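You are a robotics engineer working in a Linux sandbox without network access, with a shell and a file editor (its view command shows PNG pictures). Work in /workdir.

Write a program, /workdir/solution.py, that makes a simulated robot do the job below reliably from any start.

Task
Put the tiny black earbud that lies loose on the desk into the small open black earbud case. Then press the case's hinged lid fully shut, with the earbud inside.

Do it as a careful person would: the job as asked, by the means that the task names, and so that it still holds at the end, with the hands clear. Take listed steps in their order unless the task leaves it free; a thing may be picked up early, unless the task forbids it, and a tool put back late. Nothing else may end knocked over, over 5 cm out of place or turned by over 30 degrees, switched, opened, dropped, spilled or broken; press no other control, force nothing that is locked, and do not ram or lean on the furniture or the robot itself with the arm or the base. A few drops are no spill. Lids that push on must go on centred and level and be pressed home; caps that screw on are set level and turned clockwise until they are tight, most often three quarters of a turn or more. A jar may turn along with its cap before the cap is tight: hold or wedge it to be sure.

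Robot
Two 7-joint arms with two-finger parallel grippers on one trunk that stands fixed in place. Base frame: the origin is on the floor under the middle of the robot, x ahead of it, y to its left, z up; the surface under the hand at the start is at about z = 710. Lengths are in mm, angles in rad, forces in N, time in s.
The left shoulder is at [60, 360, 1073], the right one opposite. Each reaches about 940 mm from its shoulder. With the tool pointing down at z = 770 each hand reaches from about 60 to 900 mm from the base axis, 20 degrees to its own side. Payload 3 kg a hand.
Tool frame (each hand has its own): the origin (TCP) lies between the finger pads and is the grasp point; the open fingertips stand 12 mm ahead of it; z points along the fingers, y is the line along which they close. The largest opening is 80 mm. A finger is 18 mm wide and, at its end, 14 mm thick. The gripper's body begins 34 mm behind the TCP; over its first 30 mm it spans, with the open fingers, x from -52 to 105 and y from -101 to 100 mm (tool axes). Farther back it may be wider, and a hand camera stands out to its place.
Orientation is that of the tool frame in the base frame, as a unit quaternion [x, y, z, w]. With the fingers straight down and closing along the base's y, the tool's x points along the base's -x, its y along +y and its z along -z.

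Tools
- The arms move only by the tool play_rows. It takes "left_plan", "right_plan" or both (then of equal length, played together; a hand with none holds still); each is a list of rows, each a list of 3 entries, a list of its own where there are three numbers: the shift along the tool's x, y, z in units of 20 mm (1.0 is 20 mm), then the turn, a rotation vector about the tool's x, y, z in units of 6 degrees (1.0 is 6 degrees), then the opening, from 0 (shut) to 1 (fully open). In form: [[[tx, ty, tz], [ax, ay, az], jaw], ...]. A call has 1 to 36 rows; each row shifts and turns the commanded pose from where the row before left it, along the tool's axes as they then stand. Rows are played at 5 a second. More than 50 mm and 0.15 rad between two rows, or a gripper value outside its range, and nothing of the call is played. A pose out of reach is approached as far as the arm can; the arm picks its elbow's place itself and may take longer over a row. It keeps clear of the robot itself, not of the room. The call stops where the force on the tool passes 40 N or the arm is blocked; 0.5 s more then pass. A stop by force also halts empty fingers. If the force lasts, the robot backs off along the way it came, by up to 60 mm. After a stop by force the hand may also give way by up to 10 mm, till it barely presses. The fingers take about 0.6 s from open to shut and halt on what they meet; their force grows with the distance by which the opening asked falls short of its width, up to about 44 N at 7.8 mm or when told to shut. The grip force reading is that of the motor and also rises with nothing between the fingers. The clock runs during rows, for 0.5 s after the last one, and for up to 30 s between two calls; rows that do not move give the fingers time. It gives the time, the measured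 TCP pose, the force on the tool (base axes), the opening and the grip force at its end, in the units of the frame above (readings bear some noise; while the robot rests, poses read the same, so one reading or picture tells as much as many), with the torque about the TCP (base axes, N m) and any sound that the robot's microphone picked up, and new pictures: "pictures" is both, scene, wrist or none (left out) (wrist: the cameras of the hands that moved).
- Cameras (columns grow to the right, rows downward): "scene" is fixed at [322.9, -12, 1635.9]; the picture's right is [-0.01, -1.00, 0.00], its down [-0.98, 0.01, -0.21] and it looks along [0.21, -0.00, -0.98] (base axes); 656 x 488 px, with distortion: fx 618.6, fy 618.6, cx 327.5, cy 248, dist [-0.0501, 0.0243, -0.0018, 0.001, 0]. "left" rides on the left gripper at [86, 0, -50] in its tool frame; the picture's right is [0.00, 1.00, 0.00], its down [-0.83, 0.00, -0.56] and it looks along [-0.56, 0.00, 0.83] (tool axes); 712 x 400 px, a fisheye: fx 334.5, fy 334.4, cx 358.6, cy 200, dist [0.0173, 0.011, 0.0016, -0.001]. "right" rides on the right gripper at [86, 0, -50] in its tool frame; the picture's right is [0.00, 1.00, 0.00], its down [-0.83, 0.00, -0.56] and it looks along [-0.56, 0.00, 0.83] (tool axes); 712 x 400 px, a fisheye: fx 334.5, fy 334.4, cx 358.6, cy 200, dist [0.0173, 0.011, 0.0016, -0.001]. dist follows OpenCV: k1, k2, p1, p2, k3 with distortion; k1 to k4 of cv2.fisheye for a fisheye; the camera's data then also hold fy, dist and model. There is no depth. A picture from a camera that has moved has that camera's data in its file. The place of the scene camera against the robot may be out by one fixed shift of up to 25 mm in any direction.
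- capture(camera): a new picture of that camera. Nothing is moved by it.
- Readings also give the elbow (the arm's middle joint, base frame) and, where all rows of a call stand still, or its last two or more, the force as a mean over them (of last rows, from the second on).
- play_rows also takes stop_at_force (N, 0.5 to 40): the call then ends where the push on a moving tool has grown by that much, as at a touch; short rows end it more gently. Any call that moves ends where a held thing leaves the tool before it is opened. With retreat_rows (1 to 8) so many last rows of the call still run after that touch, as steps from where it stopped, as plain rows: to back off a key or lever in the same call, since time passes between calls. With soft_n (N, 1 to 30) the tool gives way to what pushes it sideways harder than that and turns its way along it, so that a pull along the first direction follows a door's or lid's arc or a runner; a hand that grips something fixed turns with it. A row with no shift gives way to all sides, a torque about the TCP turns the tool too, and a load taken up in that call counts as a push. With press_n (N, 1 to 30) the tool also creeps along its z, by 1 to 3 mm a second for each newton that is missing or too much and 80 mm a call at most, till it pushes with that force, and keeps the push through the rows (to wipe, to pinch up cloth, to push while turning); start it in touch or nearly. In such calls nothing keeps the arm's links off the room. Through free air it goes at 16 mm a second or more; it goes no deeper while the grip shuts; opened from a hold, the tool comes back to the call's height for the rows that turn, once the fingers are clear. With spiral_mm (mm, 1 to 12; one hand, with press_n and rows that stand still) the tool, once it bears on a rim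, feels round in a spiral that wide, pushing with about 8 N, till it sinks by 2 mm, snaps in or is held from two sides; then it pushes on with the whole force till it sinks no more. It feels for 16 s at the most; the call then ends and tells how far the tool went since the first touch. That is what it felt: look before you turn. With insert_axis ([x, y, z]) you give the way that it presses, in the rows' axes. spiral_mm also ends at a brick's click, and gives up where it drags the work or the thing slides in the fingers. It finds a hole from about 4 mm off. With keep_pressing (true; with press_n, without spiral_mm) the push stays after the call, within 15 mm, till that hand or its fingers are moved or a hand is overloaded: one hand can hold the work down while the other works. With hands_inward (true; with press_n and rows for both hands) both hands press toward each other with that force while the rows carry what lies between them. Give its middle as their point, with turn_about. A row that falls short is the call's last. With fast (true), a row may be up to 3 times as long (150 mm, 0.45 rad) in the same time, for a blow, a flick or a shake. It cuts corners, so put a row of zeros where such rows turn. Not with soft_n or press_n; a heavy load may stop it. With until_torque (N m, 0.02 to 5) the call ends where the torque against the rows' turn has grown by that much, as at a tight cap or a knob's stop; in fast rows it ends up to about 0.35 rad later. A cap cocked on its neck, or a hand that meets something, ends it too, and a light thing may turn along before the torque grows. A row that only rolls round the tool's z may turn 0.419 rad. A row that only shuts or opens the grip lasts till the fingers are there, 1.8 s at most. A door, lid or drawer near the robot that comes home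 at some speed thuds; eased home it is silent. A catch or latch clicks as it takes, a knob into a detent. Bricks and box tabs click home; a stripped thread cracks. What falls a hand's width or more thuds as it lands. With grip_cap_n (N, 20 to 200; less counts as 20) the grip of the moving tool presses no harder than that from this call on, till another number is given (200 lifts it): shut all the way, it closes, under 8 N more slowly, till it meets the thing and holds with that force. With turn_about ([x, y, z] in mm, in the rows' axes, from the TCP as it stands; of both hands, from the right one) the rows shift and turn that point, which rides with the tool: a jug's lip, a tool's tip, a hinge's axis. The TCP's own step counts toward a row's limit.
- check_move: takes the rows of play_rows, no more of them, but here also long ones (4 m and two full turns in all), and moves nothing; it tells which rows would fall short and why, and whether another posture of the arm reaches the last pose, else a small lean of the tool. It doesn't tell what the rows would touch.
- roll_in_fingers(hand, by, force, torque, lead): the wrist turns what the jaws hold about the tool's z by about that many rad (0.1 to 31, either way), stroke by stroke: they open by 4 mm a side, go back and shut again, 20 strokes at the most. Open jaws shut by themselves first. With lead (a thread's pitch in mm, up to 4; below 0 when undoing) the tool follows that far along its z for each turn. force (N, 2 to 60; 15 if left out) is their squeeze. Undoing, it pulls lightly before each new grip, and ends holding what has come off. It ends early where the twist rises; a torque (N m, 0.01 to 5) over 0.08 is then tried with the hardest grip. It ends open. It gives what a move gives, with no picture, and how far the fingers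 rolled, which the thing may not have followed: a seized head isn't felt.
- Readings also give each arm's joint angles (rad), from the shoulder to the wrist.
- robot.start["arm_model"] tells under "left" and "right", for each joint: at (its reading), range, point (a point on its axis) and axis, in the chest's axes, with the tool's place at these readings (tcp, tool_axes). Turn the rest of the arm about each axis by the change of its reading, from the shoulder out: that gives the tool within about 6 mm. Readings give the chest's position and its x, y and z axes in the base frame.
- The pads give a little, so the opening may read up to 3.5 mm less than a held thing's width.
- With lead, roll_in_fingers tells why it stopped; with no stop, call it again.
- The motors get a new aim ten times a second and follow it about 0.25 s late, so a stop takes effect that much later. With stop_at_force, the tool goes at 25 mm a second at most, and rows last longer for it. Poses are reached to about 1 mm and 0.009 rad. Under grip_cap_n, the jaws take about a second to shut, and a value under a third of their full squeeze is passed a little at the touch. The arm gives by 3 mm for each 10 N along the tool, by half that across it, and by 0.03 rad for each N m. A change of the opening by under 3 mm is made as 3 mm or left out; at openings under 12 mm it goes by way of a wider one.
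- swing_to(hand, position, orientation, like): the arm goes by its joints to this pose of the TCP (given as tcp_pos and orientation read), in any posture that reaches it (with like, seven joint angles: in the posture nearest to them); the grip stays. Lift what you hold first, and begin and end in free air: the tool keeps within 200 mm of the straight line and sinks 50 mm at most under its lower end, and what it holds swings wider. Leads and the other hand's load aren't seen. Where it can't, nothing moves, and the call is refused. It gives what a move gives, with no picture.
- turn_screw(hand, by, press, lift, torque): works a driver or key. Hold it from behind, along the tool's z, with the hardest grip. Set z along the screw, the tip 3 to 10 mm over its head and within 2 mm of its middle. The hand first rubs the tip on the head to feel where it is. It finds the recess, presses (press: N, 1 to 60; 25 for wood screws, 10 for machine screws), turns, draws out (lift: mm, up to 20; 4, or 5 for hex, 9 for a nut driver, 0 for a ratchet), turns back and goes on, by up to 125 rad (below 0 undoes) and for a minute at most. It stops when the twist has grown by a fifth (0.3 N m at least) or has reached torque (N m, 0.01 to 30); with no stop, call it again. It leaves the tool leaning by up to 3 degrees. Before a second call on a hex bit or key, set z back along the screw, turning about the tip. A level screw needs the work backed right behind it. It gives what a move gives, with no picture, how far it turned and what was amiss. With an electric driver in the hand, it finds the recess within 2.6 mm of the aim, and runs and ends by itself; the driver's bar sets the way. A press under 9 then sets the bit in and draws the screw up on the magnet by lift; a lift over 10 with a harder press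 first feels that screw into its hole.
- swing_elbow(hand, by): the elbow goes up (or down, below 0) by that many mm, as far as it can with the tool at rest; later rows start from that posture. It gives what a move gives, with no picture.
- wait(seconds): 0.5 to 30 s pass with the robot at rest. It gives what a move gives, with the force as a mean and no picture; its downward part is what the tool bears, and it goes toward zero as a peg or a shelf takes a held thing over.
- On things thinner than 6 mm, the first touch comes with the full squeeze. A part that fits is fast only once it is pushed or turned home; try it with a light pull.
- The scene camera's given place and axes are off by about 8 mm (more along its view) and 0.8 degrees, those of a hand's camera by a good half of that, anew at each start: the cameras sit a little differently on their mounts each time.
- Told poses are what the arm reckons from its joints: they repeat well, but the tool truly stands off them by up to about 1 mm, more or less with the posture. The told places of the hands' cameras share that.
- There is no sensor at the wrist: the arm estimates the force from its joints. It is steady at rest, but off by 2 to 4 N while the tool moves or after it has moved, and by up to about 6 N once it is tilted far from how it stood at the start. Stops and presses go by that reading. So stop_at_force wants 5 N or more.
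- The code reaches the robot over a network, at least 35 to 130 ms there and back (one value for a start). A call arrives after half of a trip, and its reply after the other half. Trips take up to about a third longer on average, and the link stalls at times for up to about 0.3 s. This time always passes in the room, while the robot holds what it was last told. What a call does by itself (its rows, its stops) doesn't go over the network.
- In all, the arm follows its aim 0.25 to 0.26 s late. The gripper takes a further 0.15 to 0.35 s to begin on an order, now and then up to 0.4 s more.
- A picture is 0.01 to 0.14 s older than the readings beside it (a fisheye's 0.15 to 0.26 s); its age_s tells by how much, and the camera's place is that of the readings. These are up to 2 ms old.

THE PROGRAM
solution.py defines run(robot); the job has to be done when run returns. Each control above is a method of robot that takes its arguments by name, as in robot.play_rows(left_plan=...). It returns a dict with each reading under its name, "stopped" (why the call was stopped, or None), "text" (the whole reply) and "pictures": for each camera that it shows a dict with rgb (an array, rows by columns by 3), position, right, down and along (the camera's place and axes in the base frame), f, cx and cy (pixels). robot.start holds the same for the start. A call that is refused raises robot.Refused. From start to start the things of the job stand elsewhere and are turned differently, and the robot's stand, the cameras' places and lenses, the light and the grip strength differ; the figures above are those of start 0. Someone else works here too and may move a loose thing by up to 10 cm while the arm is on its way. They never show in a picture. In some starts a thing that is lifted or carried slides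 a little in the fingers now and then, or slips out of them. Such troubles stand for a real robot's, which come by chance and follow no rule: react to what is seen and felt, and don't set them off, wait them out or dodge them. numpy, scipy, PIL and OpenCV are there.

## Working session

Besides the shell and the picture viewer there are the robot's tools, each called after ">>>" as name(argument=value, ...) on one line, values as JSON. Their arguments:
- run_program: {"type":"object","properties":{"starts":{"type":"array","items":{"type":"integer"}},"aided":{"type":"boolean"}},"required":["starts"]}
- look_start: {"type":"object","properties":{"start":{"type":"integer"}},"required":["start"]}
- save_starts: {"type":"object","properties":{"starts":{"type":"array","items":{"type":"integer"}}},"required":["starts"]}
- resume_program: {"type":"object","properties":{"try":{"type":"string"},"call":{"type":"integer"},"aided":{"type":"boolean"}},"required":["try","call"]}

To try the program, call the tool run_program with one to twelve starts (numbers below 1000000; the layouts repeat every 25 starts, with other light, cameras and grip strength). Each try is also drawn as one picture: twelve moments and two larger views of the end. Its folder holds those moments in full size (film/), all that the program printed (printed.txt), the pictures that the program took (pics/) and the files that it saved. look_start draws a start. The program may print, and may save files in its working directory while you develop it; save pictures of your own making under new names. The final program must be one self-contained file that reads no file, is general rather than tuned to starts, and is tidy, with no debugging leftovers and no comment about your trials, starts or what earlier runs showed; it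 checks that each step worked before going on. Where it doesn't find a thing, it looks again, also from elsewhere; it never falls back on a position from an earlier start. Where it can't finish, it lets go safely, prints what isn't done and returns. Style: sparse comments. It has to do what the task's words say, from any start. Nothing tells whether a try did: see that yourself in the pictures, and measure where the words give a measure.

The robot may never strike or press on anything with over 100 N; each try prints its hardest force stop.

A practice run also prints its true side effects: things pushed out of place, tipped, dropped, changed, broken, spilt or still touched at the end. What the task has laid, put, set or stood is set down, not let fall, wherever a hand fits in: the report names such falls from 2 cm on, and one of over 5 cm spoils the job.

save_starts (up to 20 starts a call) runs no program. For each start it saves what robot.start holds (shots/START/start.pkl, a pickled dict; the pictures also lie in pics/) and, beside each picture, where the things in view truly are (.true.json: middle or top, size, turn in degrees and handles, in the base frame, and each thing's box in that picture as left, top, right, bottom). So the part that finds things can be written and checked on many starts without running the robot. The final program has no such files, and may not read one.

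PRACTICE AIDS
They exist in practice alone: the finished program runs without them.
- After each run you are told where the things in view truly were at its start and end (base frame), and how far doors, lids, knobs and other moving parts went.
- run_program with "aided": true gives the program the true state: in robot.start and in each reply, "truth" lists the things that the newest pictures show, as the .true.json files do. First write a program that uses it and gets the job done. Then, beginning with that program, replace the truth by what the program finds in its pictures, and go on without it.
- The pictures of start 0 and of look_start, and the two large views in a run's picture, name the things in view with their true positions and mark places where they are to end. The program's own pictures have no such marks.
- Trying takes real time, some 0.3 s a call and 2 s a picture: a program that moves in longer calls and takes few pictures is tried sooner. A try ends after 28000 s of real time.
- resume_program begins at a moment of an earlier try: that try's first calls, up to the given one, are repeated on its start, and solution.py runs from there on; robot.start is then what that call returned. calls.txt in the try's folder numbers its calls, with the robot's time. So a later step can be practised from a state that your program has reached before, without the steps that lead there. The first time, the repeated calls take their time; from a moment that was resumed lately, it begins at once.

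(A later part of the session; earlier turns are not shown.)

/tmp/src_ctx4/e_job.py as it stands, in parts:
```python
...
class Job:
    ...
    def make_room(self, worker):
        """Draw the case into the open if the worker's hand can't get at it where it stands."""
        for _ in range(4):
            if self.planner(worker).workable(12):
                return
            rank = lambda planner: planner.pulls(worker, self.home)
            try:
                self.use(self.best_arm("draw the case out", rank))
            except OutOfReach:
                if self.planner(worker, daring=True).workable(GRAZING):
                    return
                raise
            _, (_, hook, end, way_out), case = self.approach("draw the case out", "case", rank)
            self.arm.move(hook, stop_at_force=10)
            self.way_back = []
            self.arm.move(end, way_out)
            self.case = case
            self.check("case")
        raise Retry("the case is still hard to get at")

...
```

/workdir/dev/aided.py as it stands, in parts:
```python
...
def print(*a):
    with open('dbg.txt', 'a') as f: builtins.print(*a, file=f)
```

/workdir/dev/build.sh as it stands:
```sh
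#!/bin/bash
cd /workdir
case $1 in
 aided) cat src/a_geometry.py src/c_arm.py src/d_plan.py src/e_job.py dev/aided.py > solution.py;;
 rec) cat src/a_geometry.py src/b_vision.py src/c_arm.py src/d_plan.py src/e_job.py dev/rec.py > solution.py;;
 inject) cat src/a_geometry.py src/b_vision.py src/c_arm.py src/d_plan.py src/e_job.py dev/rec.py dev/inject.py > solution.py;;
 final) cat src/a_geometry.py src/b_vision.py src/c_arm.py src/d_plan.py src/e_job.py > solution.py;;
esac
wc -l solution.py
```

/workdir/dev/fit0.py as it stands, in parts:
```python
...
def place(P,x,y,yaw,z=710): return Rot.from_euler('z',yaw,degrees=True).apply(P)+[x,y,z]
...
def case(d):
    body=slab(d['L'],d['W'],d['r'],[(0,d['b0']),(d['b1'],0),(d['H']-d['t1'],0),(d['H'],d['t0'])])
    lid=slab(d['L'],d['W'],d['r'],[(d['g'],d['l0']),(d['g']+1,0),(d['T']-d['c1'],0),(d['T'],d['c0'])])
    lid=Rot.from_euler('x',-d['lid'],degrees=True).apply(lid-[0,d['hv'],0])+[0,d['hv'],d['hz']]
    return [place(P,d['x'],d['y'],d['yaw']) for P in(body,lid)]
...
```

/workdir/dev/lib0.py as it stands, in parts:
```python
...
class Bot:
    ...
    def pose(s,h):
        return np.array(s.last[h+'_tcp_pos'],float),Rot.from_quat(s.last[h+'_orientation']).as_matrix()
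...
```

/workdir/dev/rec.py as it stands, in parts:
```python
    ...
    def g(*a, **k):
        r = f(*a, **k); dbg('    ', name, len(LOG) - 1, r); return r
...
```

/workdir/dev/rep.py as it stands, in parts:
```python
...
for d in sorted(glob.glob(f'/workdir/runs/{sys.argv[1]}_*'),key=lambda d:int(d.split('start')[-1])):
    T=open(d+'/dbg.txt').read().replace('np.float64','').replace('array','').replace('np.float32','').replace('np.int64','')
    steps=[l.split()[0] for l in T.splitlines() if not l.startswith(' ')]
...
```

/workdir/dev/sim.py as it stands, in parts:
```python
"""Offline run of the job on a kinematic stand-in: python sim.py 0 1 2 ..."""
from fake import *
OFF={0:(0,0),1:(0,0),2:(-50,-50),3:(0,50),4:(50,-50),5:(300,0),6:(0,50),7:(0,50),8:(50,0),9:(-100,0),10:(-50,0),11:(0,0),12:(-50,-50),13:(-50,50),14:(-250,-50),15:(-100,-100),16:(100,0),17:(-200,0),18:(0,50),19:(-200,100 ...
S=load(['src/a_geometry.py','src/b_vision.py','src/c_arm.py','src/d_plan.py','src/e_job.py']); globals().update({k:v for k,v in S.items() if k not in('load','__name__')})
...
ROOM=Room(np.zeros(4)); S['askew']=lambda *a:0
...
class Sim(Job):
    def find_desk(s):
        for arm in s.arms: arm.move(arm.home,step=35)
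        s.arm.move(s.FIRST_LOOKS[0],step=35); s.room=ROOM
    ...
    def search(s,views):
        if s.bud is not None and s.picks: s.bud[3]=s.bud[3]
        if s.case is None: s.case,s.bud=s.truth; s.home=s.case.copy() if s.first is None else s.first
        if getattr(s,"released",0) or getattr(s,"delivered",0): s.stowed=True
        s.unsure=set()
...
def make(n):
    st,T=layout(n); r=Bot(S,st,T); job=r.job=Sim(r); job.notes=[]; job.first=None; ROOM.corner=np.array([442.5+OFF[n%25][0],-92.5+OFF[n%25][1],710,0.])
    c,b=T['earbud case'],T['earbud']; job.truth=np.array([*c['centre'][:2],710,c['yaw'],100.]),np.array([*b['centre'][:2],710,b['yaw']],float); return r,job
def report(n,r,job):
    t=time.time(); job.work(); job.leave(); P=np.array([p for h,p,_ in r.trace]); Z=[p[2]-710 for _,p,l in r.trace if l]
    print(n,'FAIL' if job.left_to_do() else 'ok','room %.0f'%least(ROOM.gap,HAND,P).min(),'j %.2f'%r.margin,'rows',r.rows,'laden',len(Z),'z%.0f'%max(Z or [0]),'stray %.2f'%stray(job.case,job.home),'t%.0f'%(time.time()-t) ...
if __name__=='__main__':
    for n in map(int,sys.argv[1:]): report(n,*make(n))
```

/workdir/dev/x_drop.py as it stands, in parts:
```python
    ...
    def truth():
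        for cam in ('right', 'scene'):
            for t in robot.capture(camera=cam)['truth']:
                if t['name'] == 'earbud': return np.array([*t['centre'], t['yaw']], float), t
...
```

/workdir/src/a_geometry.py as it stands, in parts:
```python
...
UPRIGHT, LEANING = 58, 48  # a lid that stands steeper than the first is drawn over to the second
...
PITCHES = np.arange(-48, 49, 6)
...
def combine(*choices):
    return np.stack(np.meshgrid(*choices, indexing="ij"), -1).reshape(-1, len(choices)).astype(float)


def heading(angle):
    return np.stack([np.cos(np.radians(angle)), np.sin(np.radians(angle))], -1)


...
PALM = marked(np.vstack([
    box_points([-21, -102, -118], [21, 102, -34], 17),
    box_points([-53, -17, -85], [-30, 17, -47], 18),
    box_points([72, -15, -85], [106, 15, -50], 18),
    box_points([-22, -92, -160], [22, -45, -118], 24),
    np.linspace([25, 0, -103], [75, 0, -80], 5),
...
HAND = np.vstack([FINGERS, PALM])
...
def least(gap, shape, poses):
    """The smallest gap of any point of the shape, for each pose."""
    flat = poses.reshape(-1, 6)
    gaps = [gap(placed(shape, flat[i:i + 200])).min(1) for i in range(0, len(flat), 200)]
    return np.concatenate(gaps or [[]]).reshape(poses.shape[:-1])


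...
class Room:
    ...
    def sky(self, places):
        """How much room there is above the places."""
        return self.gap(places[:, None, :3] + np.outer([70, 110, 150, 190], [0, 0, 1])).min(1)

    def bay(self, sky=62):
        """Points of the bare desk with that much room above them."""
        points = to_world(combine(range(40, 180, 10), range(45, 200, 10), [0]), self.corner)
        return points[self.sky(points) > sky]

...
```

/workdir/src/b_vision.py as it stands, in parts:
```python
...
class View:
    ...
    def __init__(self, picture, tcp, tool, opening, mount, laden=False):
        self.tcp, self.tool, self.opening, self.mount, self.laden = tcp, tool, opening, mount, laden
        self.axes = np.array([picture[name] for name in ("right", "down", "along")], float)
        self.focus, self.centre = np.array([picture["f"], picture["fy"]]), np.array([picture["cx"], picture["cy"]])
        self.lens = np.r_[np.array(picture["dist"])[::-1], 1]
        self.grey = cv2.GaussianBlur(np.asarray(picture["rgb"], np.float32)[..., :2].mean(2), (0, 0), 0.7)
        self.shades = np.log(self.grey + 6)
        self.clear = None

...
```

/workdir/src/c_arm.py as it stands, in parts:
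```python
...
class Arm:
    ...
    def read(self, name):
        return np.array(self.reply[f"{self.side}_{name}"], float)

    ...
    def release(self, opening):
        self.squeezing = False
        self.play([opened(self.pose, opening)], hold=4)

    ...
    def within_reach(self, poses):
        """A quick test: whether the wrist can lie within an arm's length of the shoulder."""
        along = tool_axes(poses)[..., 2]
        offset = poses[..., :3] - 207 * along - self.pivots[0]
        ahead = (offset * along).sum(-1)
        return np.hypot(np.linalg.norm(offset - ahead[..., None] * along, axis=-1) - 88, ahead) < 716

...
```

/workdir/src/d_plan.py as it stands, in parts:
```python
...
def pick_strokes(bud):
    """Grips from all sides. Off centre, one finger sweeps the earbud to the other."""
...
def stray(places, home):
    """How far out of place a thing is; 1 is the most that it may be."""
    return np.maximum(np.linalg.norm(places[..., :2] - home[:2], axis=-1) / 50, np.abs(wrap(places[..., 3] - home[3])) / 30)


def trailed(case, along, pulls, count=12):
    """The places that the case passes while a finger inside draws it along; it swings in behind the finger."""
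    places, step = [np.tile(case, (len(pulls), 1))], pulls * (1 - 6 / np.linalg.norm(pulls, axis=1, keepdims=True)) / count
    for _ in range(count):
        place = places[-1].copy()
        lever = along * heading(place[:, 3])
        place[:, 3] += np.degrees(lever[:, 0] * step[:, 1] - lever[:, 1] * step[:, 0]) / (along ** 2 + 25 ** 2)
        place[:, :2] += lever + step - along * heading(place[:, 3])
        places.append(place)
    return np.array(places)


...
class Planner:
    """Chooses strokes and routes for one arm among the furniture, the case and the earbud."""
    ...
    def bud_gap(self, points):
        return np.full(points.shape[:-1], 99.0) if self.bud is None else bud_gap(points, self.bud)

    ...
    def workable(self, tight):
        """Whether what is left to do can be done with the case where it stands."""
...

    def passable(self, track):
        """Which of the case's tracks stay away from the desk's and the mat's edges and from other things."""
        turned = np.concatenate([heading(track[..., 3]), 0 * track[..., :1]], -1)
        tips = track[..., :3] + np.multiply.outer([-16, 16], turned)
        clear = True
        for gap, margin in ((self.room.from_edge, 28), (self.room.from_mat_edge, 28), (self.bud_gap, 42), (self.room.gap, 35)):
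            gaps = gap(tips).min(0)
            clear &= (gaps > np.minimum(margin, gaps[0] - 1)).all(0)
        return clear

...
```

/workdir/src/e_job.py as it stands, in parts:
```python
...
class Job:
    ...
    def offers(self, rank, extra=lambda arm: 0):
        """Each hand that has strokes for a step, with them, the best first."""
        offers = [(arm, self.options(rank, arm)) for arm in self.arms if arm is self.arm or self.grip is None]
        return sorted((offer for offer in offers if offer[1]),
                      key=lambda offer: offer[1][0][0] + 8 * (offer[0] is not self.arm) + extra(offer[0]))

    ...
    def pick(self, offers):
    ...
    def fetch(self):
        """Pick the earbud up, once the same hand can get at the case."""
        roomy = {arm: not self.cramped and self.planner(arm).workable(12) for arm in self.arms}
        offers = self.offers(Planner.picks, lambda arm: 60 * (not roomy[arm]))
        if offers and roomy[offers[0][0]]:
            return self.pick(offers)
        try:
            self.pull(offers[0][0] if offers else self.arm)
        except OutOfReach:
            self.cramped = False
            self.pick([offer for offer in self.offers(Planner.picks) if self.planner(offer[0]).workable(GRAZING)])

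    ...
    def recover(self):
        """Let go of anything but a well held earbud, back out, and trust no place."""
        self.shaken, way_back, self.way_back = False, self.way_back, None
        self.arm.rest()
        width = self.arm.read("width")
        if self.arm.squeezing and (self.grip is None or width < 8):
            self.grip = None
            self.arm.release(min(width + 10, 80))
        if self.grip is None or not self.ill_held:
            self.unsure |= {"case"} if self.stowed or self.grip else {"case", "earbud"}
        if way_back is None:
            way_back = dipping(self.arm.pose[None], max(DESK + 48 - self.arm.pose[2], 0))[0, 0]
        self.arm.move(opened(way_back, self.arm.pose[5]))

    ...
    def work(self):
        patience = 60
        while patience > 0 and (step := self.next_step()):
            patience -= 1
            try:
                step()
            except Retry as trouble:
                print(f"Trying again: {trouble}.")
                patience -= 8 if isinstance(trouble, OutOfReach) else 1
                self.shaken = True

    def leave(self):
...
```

```bash
cd /workdir; pkill -f mc.py; cut -c1-260 /tmp/mb0.txt; cp -r src src_bak6; grep -n "def pulls" -A 34 src/d_plan.py | head -5; grep -v "^   go" runs/028_start128/dbg.txt | sed 's/np.float32//g; s/np.float64//g; s/array//g' | cut -c1-130 | awk 'NR>8' | grep -v find_bud | uniq | head -40
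```

```text
seed 100 [681. -76.] -24 | 0 ok room 22 j 0.34 rows 269 laden 25 z46 stray 0.22 t17 grip[p-12 r24 o80 d24] put[p-12 r25 fall11 tilt0] shut[p-24 r23] shut[p-12 r23]
seed 101 [622.  16.] 78 | 1 ok room 20 j 0.14 rows 423 laden 36 z52 stray 0.70 t133 draw[p48 r23 90mm] grip[p-18 r23 o80 d-0] put[p-18 r21 fall14 tilt0] shut[p-12 r24] shut[p-18 r22] put[p-30 r22]
seed 102 [540. 157.] 162 | 2 FAIL room 18 j 0.37 rows 1070 laden 0 z0 stray 0.59 t379 draw[p-30 r21 30mm] draw[p-6 r23 30mm] draw[p6 r23 30mm] draw[p-18 r22 30mm] draw[p-18 r24 30mm] draw[p-18 r22 30mm] draw[p-18 r24 30mm] draw[p-18 r22 30mm] draw[p-18 r24 30m
seed 103 [546.   7.] -94 | 3 ok room 13 j 0.29 rows 277 laden 30 z79 stray 0.25 t10 grip[p-24 r32 o46 d-2] put[p-24 r13 fall18 tilt0] shut[p-36 r26] shut[p-30 r22]
seed 104 [638. -75.] 129 | 4 ok room 15 j 0.36 rows 367 laden 33 z78 stray 0.48 t16 draw[p24 r26 30mm] grip[p-24 r23 o46 d-27] put[p-24 r24 fall18 tilt0] shut[p18 r26] shut[p0 r24]
seed 105 [458.  -9.] -47 | 5 ok room 20 j 0.30 rows 283 laden 36 z51 stray 0.15 t14 grip[p-30 r74 o46 d-1] put[p-30 r23 fall21 tilt0] shut[p-30 r25] shut[p-36 r36]
seed 106 [571. -46.] 5 | 6 ok room 22 j 0.27 rows 258 laden 24 z47 stray 0.14 t5 grip[p-18 r59 o46 d1] put[p-24 r28 fall1 tilt-6] shut[p0 r24] shut[p0 r24]
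seed 107 [641.   8.] -28 | 7 ok room 14 j 0.30 rows 305 laden 42 z86 stray 0.35 t11 grip[p0 r15 o80 d-14] put[p6 r39 fall1 tilt6] shut[p0 r35] shut[p0 r36]
seed 108 [695. -72.] -52 | 8 ok room 15 j 0.36 rows 390 laden 36 z47 stray 0.70 t78 draw[p-30 r17 90mm] grip[p-24 r25 o80 d16] put[p-24 r19 fall18 tilt0] shut[p-24 r22] shut[p0 r22] put[p-24 r15]
seed 109 [629.  81.] -157 | 9 ok room 11 j 0.29 rows 316 laden 52 z154 stray 0.07 t18 grip[p-18 r20 o46 d-17] put[p-18 r21 fall14 tilt0] shut[p0 r22] shut[p-24 r25]
seed 110 [507. -62.] -121 | 10 ok room 22 j 0.19 rows 262 laden 23 z47 stray 0.28 t6 grip[p-18 r82 o46 d1] put[p-18 r29 fall1 tilt0] shut[p-42 r22] shut[p-18 r26]
seed 111 [636.  17.] -177 | 11 ok room 16 j 0.29 rows 417 laden 44 z48 stray 0.70 t61 draw[p-36 r19 120mm] grip[p6 r23 o80 d-3] put[p-18 r24 fall1 tilt-24] shut[p-24 r22] shut[p-12 r23] put[p-24 r16]
seed 112 [525.  10.] -22 | 12 ok room 19 j 0.19 rows 280 laden 28 z46 stray 0.22 t8 grip[p-12 r23 o80 d22] put[p-12 r28 fall11 tilt0] shut[p0 r28] shut[p0 r29]
seed 113 [504. 110.] 73 | 13 ok room 15 j 0.34 rows 287 laden 30 z48 stray 0.23 t8 grip[p-30 r15 o80 d11] put[p-18 r32 fall1 tilt12] shut[p-30 r24] shut[p-12 r24]
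seed 114 [494.  35.] -145 | 14 ok room 12 j 0.14 rows 316 laden 39 z50 stray 0.16 t8 grip[p-6 r20 o80 d-17] put[p-6 r12 fall18 tilt0] shut[p-6 r20] shut[p0 r18]
362:    def pulls(self, worker, home):
363-        """Strokes that draw the case to where the worker's hand can get at it, or at least toward there.
364-
365-        Each comes as (cost, stroke, the case's place after it).
366-        """
fetch call 11 cpu 6 
     truth [483.0, 115.0, 720.0] 179.0 100.0 [568.0, 4.0, 716.0] -78.0
     slip 3 ((0.94378704), (0.0012754798), ([0., 0., 0.]))
     truth [483.0, 115.0, 720.0] 179.0 100.0 [569.0, 4.0, 744.0] -84.0
     askew 4 -0.8366542
deliver call 20 cpu 19 
    INJECT drop at [480.53  99.46 783.52  81.94 -24.57  14.04]
recover call 23 cpu 25 
survey call 26 cpu 25 
     truth [483.0, 115.0, 720.0] 179.0 90.4 [467.0, 113.0, 720.0] 119.0
     find_case 5 ((0.8486986), ([483.39, 114.72, 710.  , 178.92,  90.91]))
     filled 5 0.5406093
     truth [483.0, 115.0, 720.0] 179.0 90.4 [467.0, 113.0, 720.0] 119.0
     filled 6 -0.0
     truth [483.0, 115.0, 720.0] 179.0 90.4 [467.0, 113.0, 720.0] 119.0
     filled 7 0.36768258
     truth [483.0, 115.0, 720.0] 179.0 90.4 [467.0, 113.0, 720.0] 119.0
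     filled 8 -0.0
     truth [483.0, 115.0, 720.0] 179.0 90.4 [467.0, 113.0, 720.0] 119.0
     filled 9 0.60346156
     truth [483.0, 115.0, 720.0] 179.0 90.4 [467.0, 113.0, 720.0] 119.0
     filled 10 -0.0
     truth [483.0, 115.0, 720.0] 179.0 90.4 [467.0, 113.0, 720.0] 119.0
     filled 11 -0.0
     truth [483.0, 115.0, 720.0] 179.0 90.4 [467.0, 113.0, 720.0] 119.0
     filled 12 0.19039378
recover call 50 cpu 40 
survey call 52 cpu 40 
     truth [483.0, 115.0, 720.0] 179.0 90.4 [467.0, 113.0, 720.0] 119.0
     find_case 13 ((0.9386515), ([483.77, 115.27, 710.  , 178.82,  91.73]))
     filled 13 0.520747
     truth [483.0, 115.0, 720.0] 179.0 90.4 [467.0, 113.0, 720.0] 119.0
     filled 14 0.59363323
     truth [483.0, 115.0, 720.0] 179.0 90.4 [467.0, 113.0, 720.0] 119.0
     filled 15 0.3576341
     truth [483.0, 115.0, 720.0] 179.0 90.4 [467.0, 113.0, 720.0] 119.0
     filled 16 -0.0
     truth [483.0, 115.0, 720.0] 179.0 90.4 [467.0, 113.0, 720.0] 119.0
     filled 17 0.5922597
     truth [483.0, 115.0, 720.0] 179.0 90.4 [467.0, 113.0, 720.0] 119.0
```

```bash
cd /workdir; python - <<'E'
import re
def sub(f,old,new):
    s=open(f).read(); assert s.count(old)==1,(f,old,s.count(old)); open(f,'w').write(s.replace(old,new))
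sub('src/d_plan.py','(along ** 2 + 25 ** 2)','(along ** 2 + 44 ** 2)')
s=open('src/d_plan.py').read()
a=s.index('    def pulls(self, worker, home):'); b=s.index('    def passable(self, track):')
s=s[:a]+'''    def pulls(self, worker, home):
        """Strokes that draw the case to where the worker's hand can get at it, or at least toward there.

        Each comes as (cost, stroke, the case's place after it).
        """
        along, length, direction = combine((-16, 16), range(30, 211, 15), range(-114, 115, 12)).T
        pulls = heading(self.case[3] + direction) * (np.sign(along) * length)[:, None]
        tracks = trailed(self.case, along, pulls)
        ends, free = tracks[-1], self.passable(tracks)

        def hooks(useful, order, extra, count, good=lambda end: True):
            found, tried = [], []
            for i in np.flatnonzero(useful)[np.argsort(order[useful])]:
                like = [j for j in tried if along[j] == along[i]]
                if len(like) < count and all(np.linalg.norm(pulls[i] - pulls[j]) > 24 for j in like) and good(ends[i]):
                    tried.append(i)
                    found += self.hooks(along[i], pulls[i], tracks[:, i], extra[i])
            return found

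        extra = (length + np.maximum(120 - self.bud_gap(ends[:, :3]), 0)) / 8 + 15 * (stray(ends, home) > 0.72)
        found = hooks(free & (self.room.sky(ends) > 45), extra, extra, 5,
                      lambda end: Planner(worker, self.room, end, self.bud).workable(17))
        if not any(cost < 70 for cost, *_ in found):
            now, *left = spatial.KDTree(self.room.bay()).query(np.vstack([self.case, ends])[:, :3])[0]
            found += hooks(free & (left < now - 15) & (length < 100), left + length / 2, 50 + (left + length) / 8, 8)
        return sorted(found, key=lambda entry: entry[0])[:8]

'''+s[b:]
open('src/d_plan.py','w').write(s)
sub('src/d_plan.py','lever = along * heading(place[:, 3])','lever = along[:, None] * heading(place[:, 3])')
sub('src/d_plan.py','lever + step - along * heading(place[:, 3])','lever + step - along[:, None] * heading(place[:, 3])')
f='src/e_job.py'
sub(f,'''        if offers and roomy[offers[0][0]]:
            return self.pick(offers)
''','''        if offers and roomy[offers[0][0]] or not offers and bud_gap(self.case[:3], self.bud) > 130:
            self.cramped = True  # till the grip is had
            return self.pick(offers)
''')
E
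grep -n "cramped\|released\|glimpse" src/*.py
```

```text
src/e_job.py:17:        self.released = self.stowed = self.latched = self.cramped = self.ill_held = self.shaken = False
src/e_job.py:18:        self.picks = self.presses = self.false_alarms = self.glimpse = 0
src/e_job.py:128:                self.bud, self.released, self.glimpse = bud, False, 0
src/e_job.py:131:                self.glimpse = max(self.glimpse, filled(views[-1], self.case))
src/e_job.py:132:                if self.released and self.glimpse > 0.6:
src/e_job.py:145:        if self.unsure == {"earbud"} and (self.released or self.glimpse > 0.64):  # it lies nowhere else
src/e_job.py:177:        self.case, self.cramped = case, False
src/e_job.py:192:        roomy = {arm: not self.cramped and self.planner(arm).workable(12) for arm in self.arms}
src/e_job.py:195:            self.cramped = True  # till the grip is had
src/e_job.py:200:            self.cramped = False
src/e_job.py:214:        self.grip, self.released, self.unsure = None, True, {"case", "earbud"}
src/e_job.py:236:            self.cramped = True
```

```bash
cd /workdir; cat > dev/sub.py <<'E'
def sub(f,old,new):
    f='/workdir/src/'+f; s=open(f).read(); assert s.count(old)==1,(f,old,s.count(old)); open(f,'w').write(s.replace(old,new))
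E
cd dev; python - <<'E'
from sub import sub
f='e_job.py'
sub(f,'''        offers = self.offers(Planner.picks, lambda arm: 60 * (not roomy[arm]))
        if offers and roomy[offers[0][0]] or not offers and bud_gap(self.case[:3], self.bud) > 130:
            self.cramped = True  # till the grip is had
            return self.pick(offers)
''','''        offers, self.cramped = self.offers(Planner.picks, lambda arm: 60 * (not roomy[arm])), False
        if roomy[offers[0][0]] if offers else bud_gap(self.case[:3], self.bud) > 130:
            return self.pick(offers)
''')
sub(f,'''            self.cramped = False
            self.pick([offer''','''            self.pick([offer''')
sub(f,'''        self.case, self.cramped = case, False
''','''        self.case = case
''')
sub(f,'''                patience -= 8 if isinstance(trouble, OutOfReach) else 1
                self.shaken = True
''','''                self.shaken, self.cramped = True, isinstance(trouble, OutOfReach)
                patience -= 8 if self.cramped else 1
''')
sub(f,'''        self.released = self.stowed = self.latched = self.cramped = self.ill_held = self.shaken = False
        self.picks = self.presses = self.false_alarms = self.glimpse = 0
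''','''        self.stowed = self.latched = self.cramped = self.ill_held = self.shaken = False
        self.picks = self.presses = self.false_alarms = 0
        self.glimpse = self.hunch = 0  # signs that the earbud is in the case: from pictures, from where it left the hand
''')
sub(f,'self.bud, self.released, self.glimpse = bud, False, 0','self.bud, self.hunch, self.glimpse = bud, 0, 0')
sub(f,'if self.released and self.glimpse > 0.6:','if self.hunch == 1 and self.glimpse > 0.6:')
sub(f,'(self.released or self.glimpse > 0.64):','self.glimpse + self.hunch > 0.64:')
sub(f,'self.grip, self.released, self.unsure = None, True,','self.grip, self.hunch, self.unsure = None, 1,')
sub(f,'''            self.grip = None
            self.arm.release(min(width + 10, 80))
''','''            self.grip, self.hunch = None, 0.15 * (np.linalg.norm(self.arm.pose[:2] - self.case[:2]) < 45)
            self.arm.release(min(width + 10, 80))
''')
E
sed -i 's/if getattr(s,"released",0) or getattr(s,"delivered",0): s.stowed=True/if s.hunch==1: s.stowed=True/' sim.py; cd ..; export OMP_NUM_THREADS=1; (python dev/sim.py $(seq 0 12) > /tmp/s0.txt 2>&1 &); timeout 560 python dev/sim.py $(seq 13 24) > /tmp/s1.txt 2>&1; cat /tmp/s0.txt /tmp/s1.txt | cut -c1-260
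```

```text
0 ok room 18 j 0.35 rows 283 laden 31 z48 stray 0.00 t18 grip[p-12 r31 o46 d1] put[p-12 r25 fall11 tilt0] shut[p-24 r23] shut[p-12 r24]
1 ok room 16 j 0.23 rows 425 laden 35 z48 stray 0.70 t75 draw[p48 r23 90mm] grip[p-12 r71 o46 d3] put[p-12 r19 fall11 tilt0] shut[p-12 r24] shut[p0 r22] put[p-30 r16]
2 ok room 16 j 0.20 rows 335 laden 34 z49 stray 0.75 t13 draw[p-24 r24 45mm] grip[p48 r20 o64 d10] put[p48 r21 fall18 tilt0] shut[p0 r29] shut[p0 r23]
3 ok room 13 j 0.30 rows 283 laden 30 z85 stray 0.00 t10 grip[p-24 r61 o46 d0] put[p-24 r13 fall18 tilt0] shut[p-36 r26] shut[p-18 r21]
4 ok room 17 j 0.28 rows 330 laden 35 z79 stray 0.47 t18 draw[p24 r26 30mm] grip[p-18 r27 o46 d7] put[p-18 r21 fall14 tilt0] shut[p-12 r23] shut[p0 r25]
5 ok room 8 j 0.28 rows 454 laden 36 z81 stray 0.00 t22 gripL[p-30 r8 o80 d-3] putL[p-36 r21 fall26 tilt-6] shut[p-30 r25] shut[p-36 r29]
6 ok room 23 j 0.27 rows 256 laden 22 z47 stray 0.00 t5 grip[p-18 r62 o46 d0] put[p-24 r28 fall1 tilt-6] shut[p0 r24] shut[p0 r23]
7 ok room 10 j 0.28 rows 293 laden 28 z46 stray 0.00 t14 grip[p-6 r10 o80 d-32] put[p0 r31 fall1 tilt6] shut[p0 r35] shut[p0 r27]
13 ok room 19 j 0.32 rows 283 laden 33 z50 stray 0.00 t18 grip[p-12 r24 o46 d-1] put[p-12 r27 fall1 tilt0] shut[p-30 r24] shut[p0 r24]
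14 ok room 9 j 0.12 rows 333 laden 60 z153 stray 0.00 t17 grip[p0 r33 o46 d25] put[p0 r10 fall18 tilt0] shut[p-6 r20] shut[p0 r23]
15 ok room 17 j 0.13 rows 296 laden 36 z60 stray 0.00 t8 grip[p-24 r21 o80 d-20] put[p-24 r29 fall18 tilt0] shut[p0 r23] shut[p0 r27]
16 ok room 11 j 0.13 rows 564 laden 77 z56 stray 0.70 t66 draw[p42 r22 60mm] gripL[p-12 r22 o46 d-6] putL[p-12 r11 fall1 tilt0] shutL[p-48 r25] shutL[p-18 r25] putL[p48 r20]
17 ok room 13 j 0.21 rows 353 laden 67 z49 stray 0.00 t10 grip[p42 r13 o64 d13] LAY grip[p-6 r26 o64 d-6] put[p-6 r22 fall18 tilt0] shut[p0 r33] shut[p0 r39]
18 ok room 13 j 0.17 rows 442 laden 49 z53 stray 0.70 t45 draw[p-18 r23 90mm] grip[p12 r26 o46 d13] put[p12 r21 fall18 tilt0] shut[p18 r25] shut[p0 r23] put[p-24 r22]
19 ok room 11 j 0.34 rows 337 laden 50 z164 stray 0.00 t14 grip[p-12 r23 o64 d22] put[p-12 r11 fall18 tilt0] shut[p0 r20] shut[p0 r27]
20 ok room 13 j 0.26 rows 327 laden 28 z53 stray 0.43 t15 draw[p18 r23 30mm] grip[p-24 r59 o46 d3] put[p-24 r13 fall18 tilt0] shut[p-24 r22] shut[p-36 r22]
21 ok room 10 j 0.33 rows 382 laden 47 z167 stray 0.70 t17 draw[p6 r14 45mm] grip[p0 r64 o46 d10] put[p0 r11 fall11 tilt0] shut[p6 r25] shut[p12 r20]
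22 ok room 17 j 0.24 rows 369 laden 34 z49 stray 0.70 t32 draw[p-24 r23 60mm] grip[p-18 r27 o46 d0] put[p-24 r25 fall1 tilt-6] shut[p-36 r24] shut[p0 r22] put[p-24 r22]
23 ok room 8 j 0.28 rows 321 laden 57 z49 stray 0.00 t11 grip[p-30 r8 o64 d-24] put[p-18 r23 fall1 tilt12] shut[p-24 r23] shut[p-18 r23]
24 ok room 24 j 0.33 rows 264 laden 31 z52 stray 0.00 t9 grip[p-18 r24 o46 d25] put[p-18 r70 fall1 tilt0] shut[p0 r42] shut[p0 r35]
```

```bash
cd /workdir; sleep 100; tail -5 /tmp/s0.txt | cut -c1-260; export OMP_NUM_THREADS=1; mv /tmp/mc0.txt /tmp/old0.txt; mv /tmp/mc1.txt /tmp/old1.txt; (python dev/mc.py 0 75 > /tmp/mc0.txt 2>&1 &) ; ( (python dev/mc.py 75 100 > /tmp/mc1.txt; python dev/mc.py 100 150 bud > /tmp/mb0.txt) 2>&1 &)
```

```text
8 ok room 15 j 0.28 rows 394 laden 36 z47 stray 0.70 t93 draw[p-30 r16 90mm] grip[p12 r25 o46 d-3] put[p12 r22 fall14 tilt0] shut[p0 r22] shut[p-18 r24] put[p-24 r15]
9 ok room 12 j 0.33 rows 280 laden 26 z48 stray 0.00 t7 grip[p-24 r13 o64 d4] put[p-24 r26 fall18 tilt0] shut[p0 r22] shut[p-24 r24]
10 ok room 20 j 0.23 rows 264 laden 24 z47 stray 0.00 t6 grip[p-18 r67 o46 d8] put[p-18 r29 fall1 tilt0] shut[p-42 r22] shut[p-12 r24]
11 ok room 13 j 0.20 rows 483 laden 73 z55 stray 0.70 t72 draw[p-42 r18 135mm] grip[p36 r24 o46 d3] put[p36 r26 fall11 tilt0] shut[p0 r22] shut[p0 r29] put[p-24 r18]
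12 ok room 17 j 0.34 rows 257 laden 24 z49 stray 0.00 t7 grip[p0 r25 o46 d1] put[p0 r23 fall11 tilt0] shut[p0 r40] shut[p0 r37]
```

View /workdir/runs/027_start126/film.png

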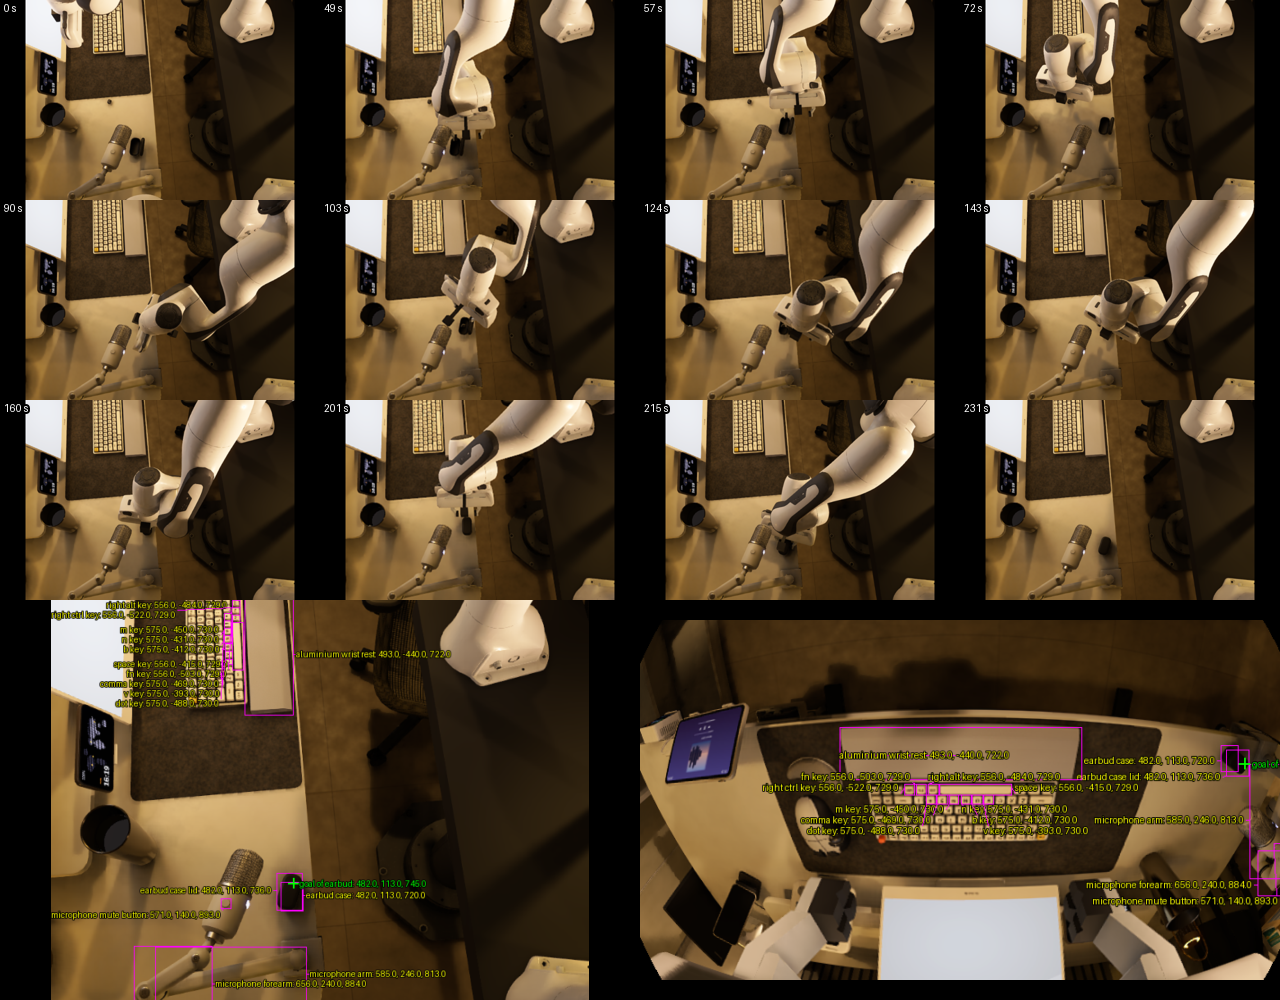

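```bash
cd /workdir; cat > dev/mr.py <<'E'
"""Offline runs on random layouts: python mr.py seed0 seed1"""
from sim import *
import io,contextlib,traceback
_shut=Job.shut
def shut(s):
    up=s.case[4]>UPRIGHT; _shut(s)
    if up: s.case[:2]+=heading(s.case[3]+90)*s.rng.uniform(2,13); s.case[3]+=s.rng.normal()*7
Job.shut=shut
def setup(seed):
    rng=np.random.default_rng(seed)
    while True:
        n=rng.integers(25); c=rng.uniform([465,-67],[690,130]); b=rng.uniform([452,-75],[690,130]); o=np.array(OFF[n])
        if np.linalg.norm(c-b)>68 and max(c[0],b[0])+o[0]<850 and min(c[0],b[0])+o[0]>200: break
    r,job=make(n); job.rng=rng; S['RANDOM']=np.random.default_rng(0)
    job.truth=np.array([*(c+o),710,rng.uniform(-180,180),100.]),np.array([*(b+o),710,rng.uniform(-180,180)])
    print('seed',seed,'case',c.round(),'%.0f'%job.truth[0][3],'bud',b.round(),end=' | ')
    return n,r,job
if __name__=='__main__':
  for seed in (range(int(sys.argv[1]),int(sys.argv[2])) if ',' not in sys.argv[1] else map(int,filter(None,sys.argv[1].split(',')))):
    n,r,job=setup(seed); out=io.StringIO()
    try:
        with contextlib.redirect_stdout(out): report(n,r,job)
    except Exception: print(traceback.format_exc()[-600:])
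    L=out.getvalue().splitlines(); print(L[-1] if L else '',*sorted(set(l[14:] for l in L[:-1])),flush=True)
E
sleep 560; cat /tmp/mc0.txt /tmp/mc1.txt | wc -l
```

```text
36
```

```bash
sleep 575; cat /tmp/mc0.txt /tmp/mc1.txt | wc -l
```

```text
60
```

```bash
sleep 575; cat /tmp/mc0.txt /tmp/mc1.txt | wc -l
```

```text
76
```

```bash
sleep 575; cat /tmp/mc0.txt /tmp/mc1.txt /tmp/mb0.txt | wc -l
```

```text
140
```

```bash
sleep 575; wc -l /tmp/mc0.txt /tmp/mc1.txt /tmp/mb0.txt;  cat /tmp/mc0.txt /tmp/mc1.txt /tmp/mb0.txt | grep -E "FAIL|no safe|not drawn|Trace|Error|room [0-4] |room -" | cut -c1-300
```

```text
   75 /tmp/mc0.txt
   25 /tmp/mc1.txt
   50 /tmp/mb0.txt
  150 total
seed 2 [659.  70.] 23 | 2 FAIL room 9 j 0.12 rows 511 laden 88 z137 stray 1.90 t81 draw[p-12 r13 45mm] grip[p-24 r21 o80 d-14] LAY grip[p6 r23 o46 d6] put[p6 r19 fall18 tilt0] shut[p6 r20] shut[p0 r19] no safe way to put the case back.
seed 5 [627.  -5.] 93 | 5 FAIL room 49 j 0.34 rows 124 laden 0 z0 stray 1.62 t26 no safe way to grip the earbud.
seed 11 [575. 179.] -166 | 11 FAIL room 21 j 0.29 rows 130 laden 0 z0 stray 1.45 t24 no safe way to grip the earbud.
seed 18 [570. 154.] 158 | 18 FAIL room 20 j 0.31 rows 133 laden 0 z0 stray 1.97 t66 no safe way to grip the earbud.
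seed 19 [564.  89.] 78 | 19 ok room 4 j 0.17 rows 432 laden 36 z52 stray 0.70 t77 draw[p42 r4 120mm] grip[p-18 r22 o46 d-2] put[p-18 r21 fall18 tilt0] shut[p-24 r23] shut[p0 r25] put[p-24 r20]
seed 20 [485. 146.] 156 | 20 ok room 4 j 0.10 rows 478 laden 30 z80 stray 0.65 t31 draw[p-30 r4 30mm] draw[p-24 r18 30mm] draw[p-18 r34 45mm] gripL[p42 r40 o46 d3] putL[p42 r11 fall31 tilt0] shutL[p-42 r24] shutL[p-24 r24]
seed 33 [543. 147.] 132 | 8 FAIL room 17 j 0.29 rows 122 laden 0 z0 stray 1.55 t24 no safe way to grip the earbud.
seed 36 [553. 188.] -151 | 11 FAIL room 22 j 0.32 rows 130 laden 0 z0 stray 1.34 t36 no safe way to grip the earbud.
seed 46 [728.  79.] -56 | 21 ok room 10 j 0.14 rows 640 laden 22 z45 stray 0.70 t165 draw[p6 r10 30mm] draw[p6 r15 30mm] draw[p-24 r17 90mm] grip[p-6 r72 o46 d10] put[p-6 r16 fall18 tilt0] shut[p-12 r23] shut[p0 r25] put[p-18 r13] no safe way to grip the earbud.
seed 58 [569. 158.] 121 | 8 FAIL room 22 j 0.33 rows 129 laden 0 z0 stray 1.83 t32 no safe way to grip the earbud.
seed 66 [602.  74.] -134 | 16 FAIL room 13 j 0.24 rows 405 laden 29 z52 stray 2.51 t118 draw[p42 r13 45mm] grip[p-12 r35 o46 d0] put[p-12 r17 fall18 tilt0] shut[p6 r18] shut[p0 r27] no safe way to put the case back.
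seed 68 [536. 159.] 161 | 18 FAIL room 15 j 0.26 rows 127 laden 0 z0 stray 1.48 t70 no safe way to grip the earbud.
seed 76 [552.  19.] 88 | 1 ok room 4 j 0.29 rows 355 laden 32 z47 stray 0.70 t72 grip[p-12 r71 o46 d3] put[p-30 r11 fall1 tilt-18] shut[p-42 r22] shut[p-36 r22] put[p-24 r4]
seed 93 [560.  98.] 153 | 18 FAIL room 29 j 0.31 rows 118 laden 0 z0 stray 1.50 t64 no safe way to grip the earbud.
seed 102 [540. 157.] 162 | 2 FAIL room 25 j 0.36 rows 112 laden 0 z0 stray 0.00 t16 no safe way to grip the earbud.
seed 117 [547.  82.] -50 | 17 FAIL room 25 j 0.28 rows 146 laden 0 z0 stray 0.43 t35 draw[p-6 r43 30mm] no safe way to grip the earbud.
seed 118 [734. -36.] -72 | 18 FAIL room 36 j 0.27 rows 118 laden 0 z0 stray 0.00 t16 no safe way to grip the earbud.
seed 122 [698.  42.] -54 | 22 ok room 3 j 0.22 rows 415 laden 42 z53 stray 0.70 t52 draw[p-24 r23 60mm] grip[p0 r3 o80 d-0] put[p24 r22 fall3 tilt24] shut[p-36 r24] shut[p-30 r22] put[p-24 r22]
seed 127 [551. 114.] 136 | 2 FAIL room 25 j 0.36 rows 112 laden 0 z0 stray 0.00 t16 no safe way to grip the earbud.
seed 133 [718. -20.] -40 | 8 FAIL room 27 j 0.37 rows 115 laden 0 z0 stray 0.00 t11 no safe way to grip the earbud.
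seed 142 [559. 127.] -48 | 17 FAIL room 29 j 0.20 rows 115 laden 0 z0 stray 0.00 t22 no safe way to grip the earbud.
seed 147 [763. -51.] -47 | 22 FAIL room 28 j 0.24 rows 117 laden 0 z0 stray 0.00 t12 no safe way to grip the earbud.
seed 148 [550.  47.] -140 | 23 ok room 4 j 0.28 rows 299 laden 52 z50 stray 0.64 t13 grip[p-30 r4 o64 d-40] put[p-18 r23 fall1 tilt12] shut[p-24 r23] shut[p-30 r22]
```

```bash
cd /workdir; export OMP_NUM_THREADS=1; (python dev/mr.py 0 100 > /tmp/mr0.txt 2>&1 &); cat > dev/h2.py <<'E'
from sim import *
r,job=make(0); job.find_desk(); Planner.prospects=lambda s:np.zeros(len(PITCHES))
for y in range(150,-81,-20):
    row=[]
    for x in range(460,741,20):
        bud=np.array([x,y,710,20.]); st,cost=pick_strokes(bud)
        st=st[cost<70]; g=st[:,-1]; g=g[::4]; g=g[(least(ROOM.ground_gap,PALM[::3],g)>6)&job.arm.within_reach(g)]
        c=least(ROOM.gap,HAND[::8],g); g=g[np.argsort(-c)[:300]]; row.append(least(ROOM.gap,HAND,g).max())
    print('%4d'%y,*['%3.0f'%v for v in row],flush=True)
print('    ',*range(460,741,20))
E
timeout 570 python dev/h2.py
```

```text
 150  21  16  11   7   1   2   5  13  20  23  20  24  20  12  12
 130  35  30  19  15   4   1  11  20  25  29  29  29  35  31  26
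 110  50  42  31  19   2  -1  11  20  27  31  29  32  35  27  21
  90  60  50  35  16   1   2  15  20  25  32  31  38  31  27  19
  70  71  59  42  13   2   6  21  25  27  32  29  32  28  22   8
  50  77  60  47  27  18  17  29  35  26  27  31  27  20   8  -2
  30  84  71  60  44  34  32  42  44  36  33  30  24  13  -1 -12
  10  95  84  74  54  51  49  54  56  47  42  35  24  11  -7 -18
 -10 108  98  83  70  67  64  67  66  62  53  43  31  13  -4 -15
 -30 114 109  93  85  83  81  78  77  73  64  49  36  20   5  -9
 -50 114 109  98  92  88  84  84  82  79  73  59  46  31  14  -1
 -70 115 108 102  96  93  88  87  86  86  77  64  57  41  25   8
     460 480 500 520 540 560 580 600 620 640 660 680 700 720 740
```

```bash
cd /workdir; grep "MIC" runs/*/dbg.txt | cut -c1-260 | head -30; cat /tmp/mr0.txt | cut -c1-250
```

```text
seed 0 case [526. -59.] 149 bud [456.  92.] | 21 ok room 19 j 0.17 rows 282 laden 32 z47 stray 0.20 t20 grip[p-12 r27 o46 d-2] put[p0 r54 fall1 tilt12] shut[p0 r38] shut[p0 r73]
seed 1 case [635.  39.] -71 bud [530.  87.] | 2 ok room 4 j 0.25 rows 494 laden 59 z46 stray 0.07 t17 gripL[p-30 r4 o80 d-25] LAY gripL[p6 r19 o46 d6] putL[p6 r15 fall18 tilt0] shutL[p0 r19] shutL[p6 r23]
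```

```bash
cd /workdir; export OMP_NUM_THREADS=1; (python dev/mr.py 100 200 > /tmp/mr1.txt 2>&1 &); sleep 570; cat /tmp/mr0.txt /tmp/mr1.txt | wc -l; ps aux | grep -E "mr.py|mc.py|h2" | head
```

```text
35
agent     8617  0.0  0.0   3748  2304 ?        R    16:34   0:00 grep -E mr.py|mc.py|h2
```

```bash
sleep 575; wc -l /tmp/mr0.txt /tmp/mr1.txt; cut -c1-250 /tmp/mr0.txt | head -20
```

```text
   38 /tmp/mr0.txt
   30 /tmp/mr1.txt
   68 total
seed 0 case [526. -59.] 149 bud [456.  92.] | 21 ok room 19 j 0.17 rows 282 laden 32 z47 stray 0.20 t20 grip[p-12 r27 o46 d-2] put[p0 r54 fall1 tilt12] shut[p0 r38] shut[p0 r73]
seed 1 case [635.  39.] -71 bud [530.  87.] | 2 ok room 4 j 0.25 rows 494 laden 59 z46 stray 0.07 t17 gripL[p-30 r4 o80 d-25] LAY gripL[p6 r19 o46 d6] putL[p6 r15 fall18 tilt0] shutL[p0 r19] shutL[p6 r23]
seed 2 case [532.  93.] 82 bud [474.  48.] | 20 ok room 5 j 0.26 rows 491 laden 62 z50 stray 0.70 t84 draw[p42 r14 105mm] grip[p18 r30 o64 d-2] put[p18 r24 fall18 tilt0] shut[p-36 r22] shut[p-24 r22] put[p-24 r5]
seed 3 case [518.  91.] -24 bud [591. -56.] | 20 ok room 14 j 0.37 rows 426 laden 49 z48 stray 0.70 t64 draw[p-42 r26 90mm] grip[p18 r25 o46 d2] put[p18 r22 fall1 tilt0] shut[p0 r26] shut[p0 r23] put[p-24 r21]
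seed 4 case [580. 125.] -44 bud [471.  50.] | 18 FAIL room 3 j 0.25 rows 526 laden 31 z49 stray 1.82 t79 drawL[p-30 r3 30mm] drawL[p48 r3 75mm] gripL[p48 r28 o46 d-7] putL[p48 r17 fall18 tilt0] shutL[p6 r21] shutL[p0 r27] no safe way to put the case 
seed 5 case [647.  35.] -42 bud [520. -64.] | 16 ok room 10 j 0.37 rows 326 laden 29 z47 stray 0.17 t4 grip[p42 r78 o46 d-15] put[p42 r10 fall11 tilt0] shut[p-12 r24] shut[p0 r26]
seed 6 case [542.   6.] 48 bud [541. 127.] | 11 ok room 6 j 0.14 rows 410 laden 42 z77 stray 0.51 t27 draw[p-12 r24 30mm] gripL[p48 r6 o80 d3] putL[p48 r31 fall11 tilt0] shutL[p0 r24] shutL[p12 r27]
seed 7 case [667.  86.] 134 bud [506. -13.] | 23 ok room 11 j 0.36 rows 303 laden 50 z144 stray 0.22 t19 grip[p0 r23 o46 d4] put[p0 r22 fall31 tilt0] shut[p0 r11] shut[p0 r11]
seed 8 case [687.  -4.] -39 bud [640. 103.] | 17 ok room 7 j 0.25 rows 349 laden 74 z166 stray 0.22 t13 grip[p-12 r22 o64 d10] put[p-24 r7 fall1 tilt-12] shut[p30 r16] shut[p24 r18]
seed 9 case [530.  52.] 150 bud [637.  72.] | 10 ok room 10 j 0.33 rows 418 laden 48 z82 stray 0.70 t53 draw[p36 r22 60mm] grip[p-12 r19 o46 d-10] put[p-12 r19 fall18 tilt0] shut[p18 r24] shut[p18 r22] put[p36 r22]
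seed 10 case [512.  96.] -131 bud [488.  30.] | 19 ok room 5 j 0.12 rows 526 laden 61 z50 stray 0.70 t111 draw[p48 r5 90mm] draw[p-30 r20 60mm] grip[p18 r21 o46 d4] put[p18 r18 fall14 tilt0] shut[p0 r23] shut[p0 r32] put[p-24 r9]
seed 11 case [577.  51.] 154 bud [459. -45.] | 3 ok room 17 j 0.37 rows 351 laden 39 z49 stray 0.78 t13 draw[p18 r23 45mm] grip[p-18 r90 o46 d-1] put[p-18 r18 fall14 tilt0] shut[p-12 r22] shut[p0 r23]
seed 12 case [678. -30.] -97 bud [495.  -3.] | 15 ok room 15 j 0.33 rows 257 laden 30 z46 stray 0.07 t6 grip[p-12 r35 o46 d-1] put[p-12 r16 fall18 tilt0] shut[p-30 r25] shut[p-18 r23]
seed 13 case [657.  93.] 161 bud [514. -59.] | 22 FAIL room 12 j 0.22 rows 170 laden 0 z0 stray 0.00 t108 no safe way to grip the earbud.
seed 14 case [546.  71.] 17 bud [657.  56.] | 3 ok room 10 j 0.18 rows 441 laden 50 z151 stray 0.70 t71 draw[p42 r20 90mm] grip[p-6 r17 o46 d8] put[p-24 r22 fall1 tilt-18] shut[p0 r22] shut[p-18 r23] put[p-30 r18]
seed 15 case [649.   1.] -127 bud [463.  42.] | 23 ok room 11 j 0.11 rows 343 laden 48 z56 stray 0.34 t6 grip[p6 r22 o46 d-7] put[p6 r18 fall1 tilt0] shut[p0 r26] shut[p0 r21]
seed 16 case [562. -48.] -172 bud [535.  52.] | 13 ok room 12 j 0.33 rows 334 laden 53 z49 stray 0.23 t10 grip[p30 r12 o80 d15] put[p12 r26 fall1 tilt-18] shut[p0 r27] shut[p0 r51]
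seed 17 case [501.  43.] -41 bud [540. -31.] | 18 ok room 21 j 0.26 rows 270 laden 23 z47 stray 0.20 t5 grip[p-12 r43 o46 d2] put[p-30 r25 fall1 tilt-18] shut[p-48 r22] shut[p-48 r26]
seed 18 case [626. -12.] 23 bud [472. 124.] | 22 ok room 15 j 0.22 rows 400 laden 66 z47 stray 0.38 t11 gripL[p-6 r17 o80 d-4] putL[p-6 r22 fall18 tilt0] shutL[p0 r24] shutL[p0 r33]
seed 19 case [673. -13.] 79 bud [466. -11.] | 14 ok room 16 j 0.11 rows 307 laden 55 z50 stray 0.16 t16 grip[p-12 r23 o46 d7] put[p-12 r16 fall18 tilt0] shut[p-18 r28] shut[p-30 r23]
```

```bash
cd /workdir; sed -i '/^import itertools$/d' src/a_geometry.py; sed -i 's/^from fake import \*/from fake import *\nimport itertools/' dev/sim.py; dev/build.sh final; grep -n itertools solution.py; python -m pyflakes solution.py 2>&1 | head
```

```text
1471 solution.py
python3.13: No module named pyflakes
```

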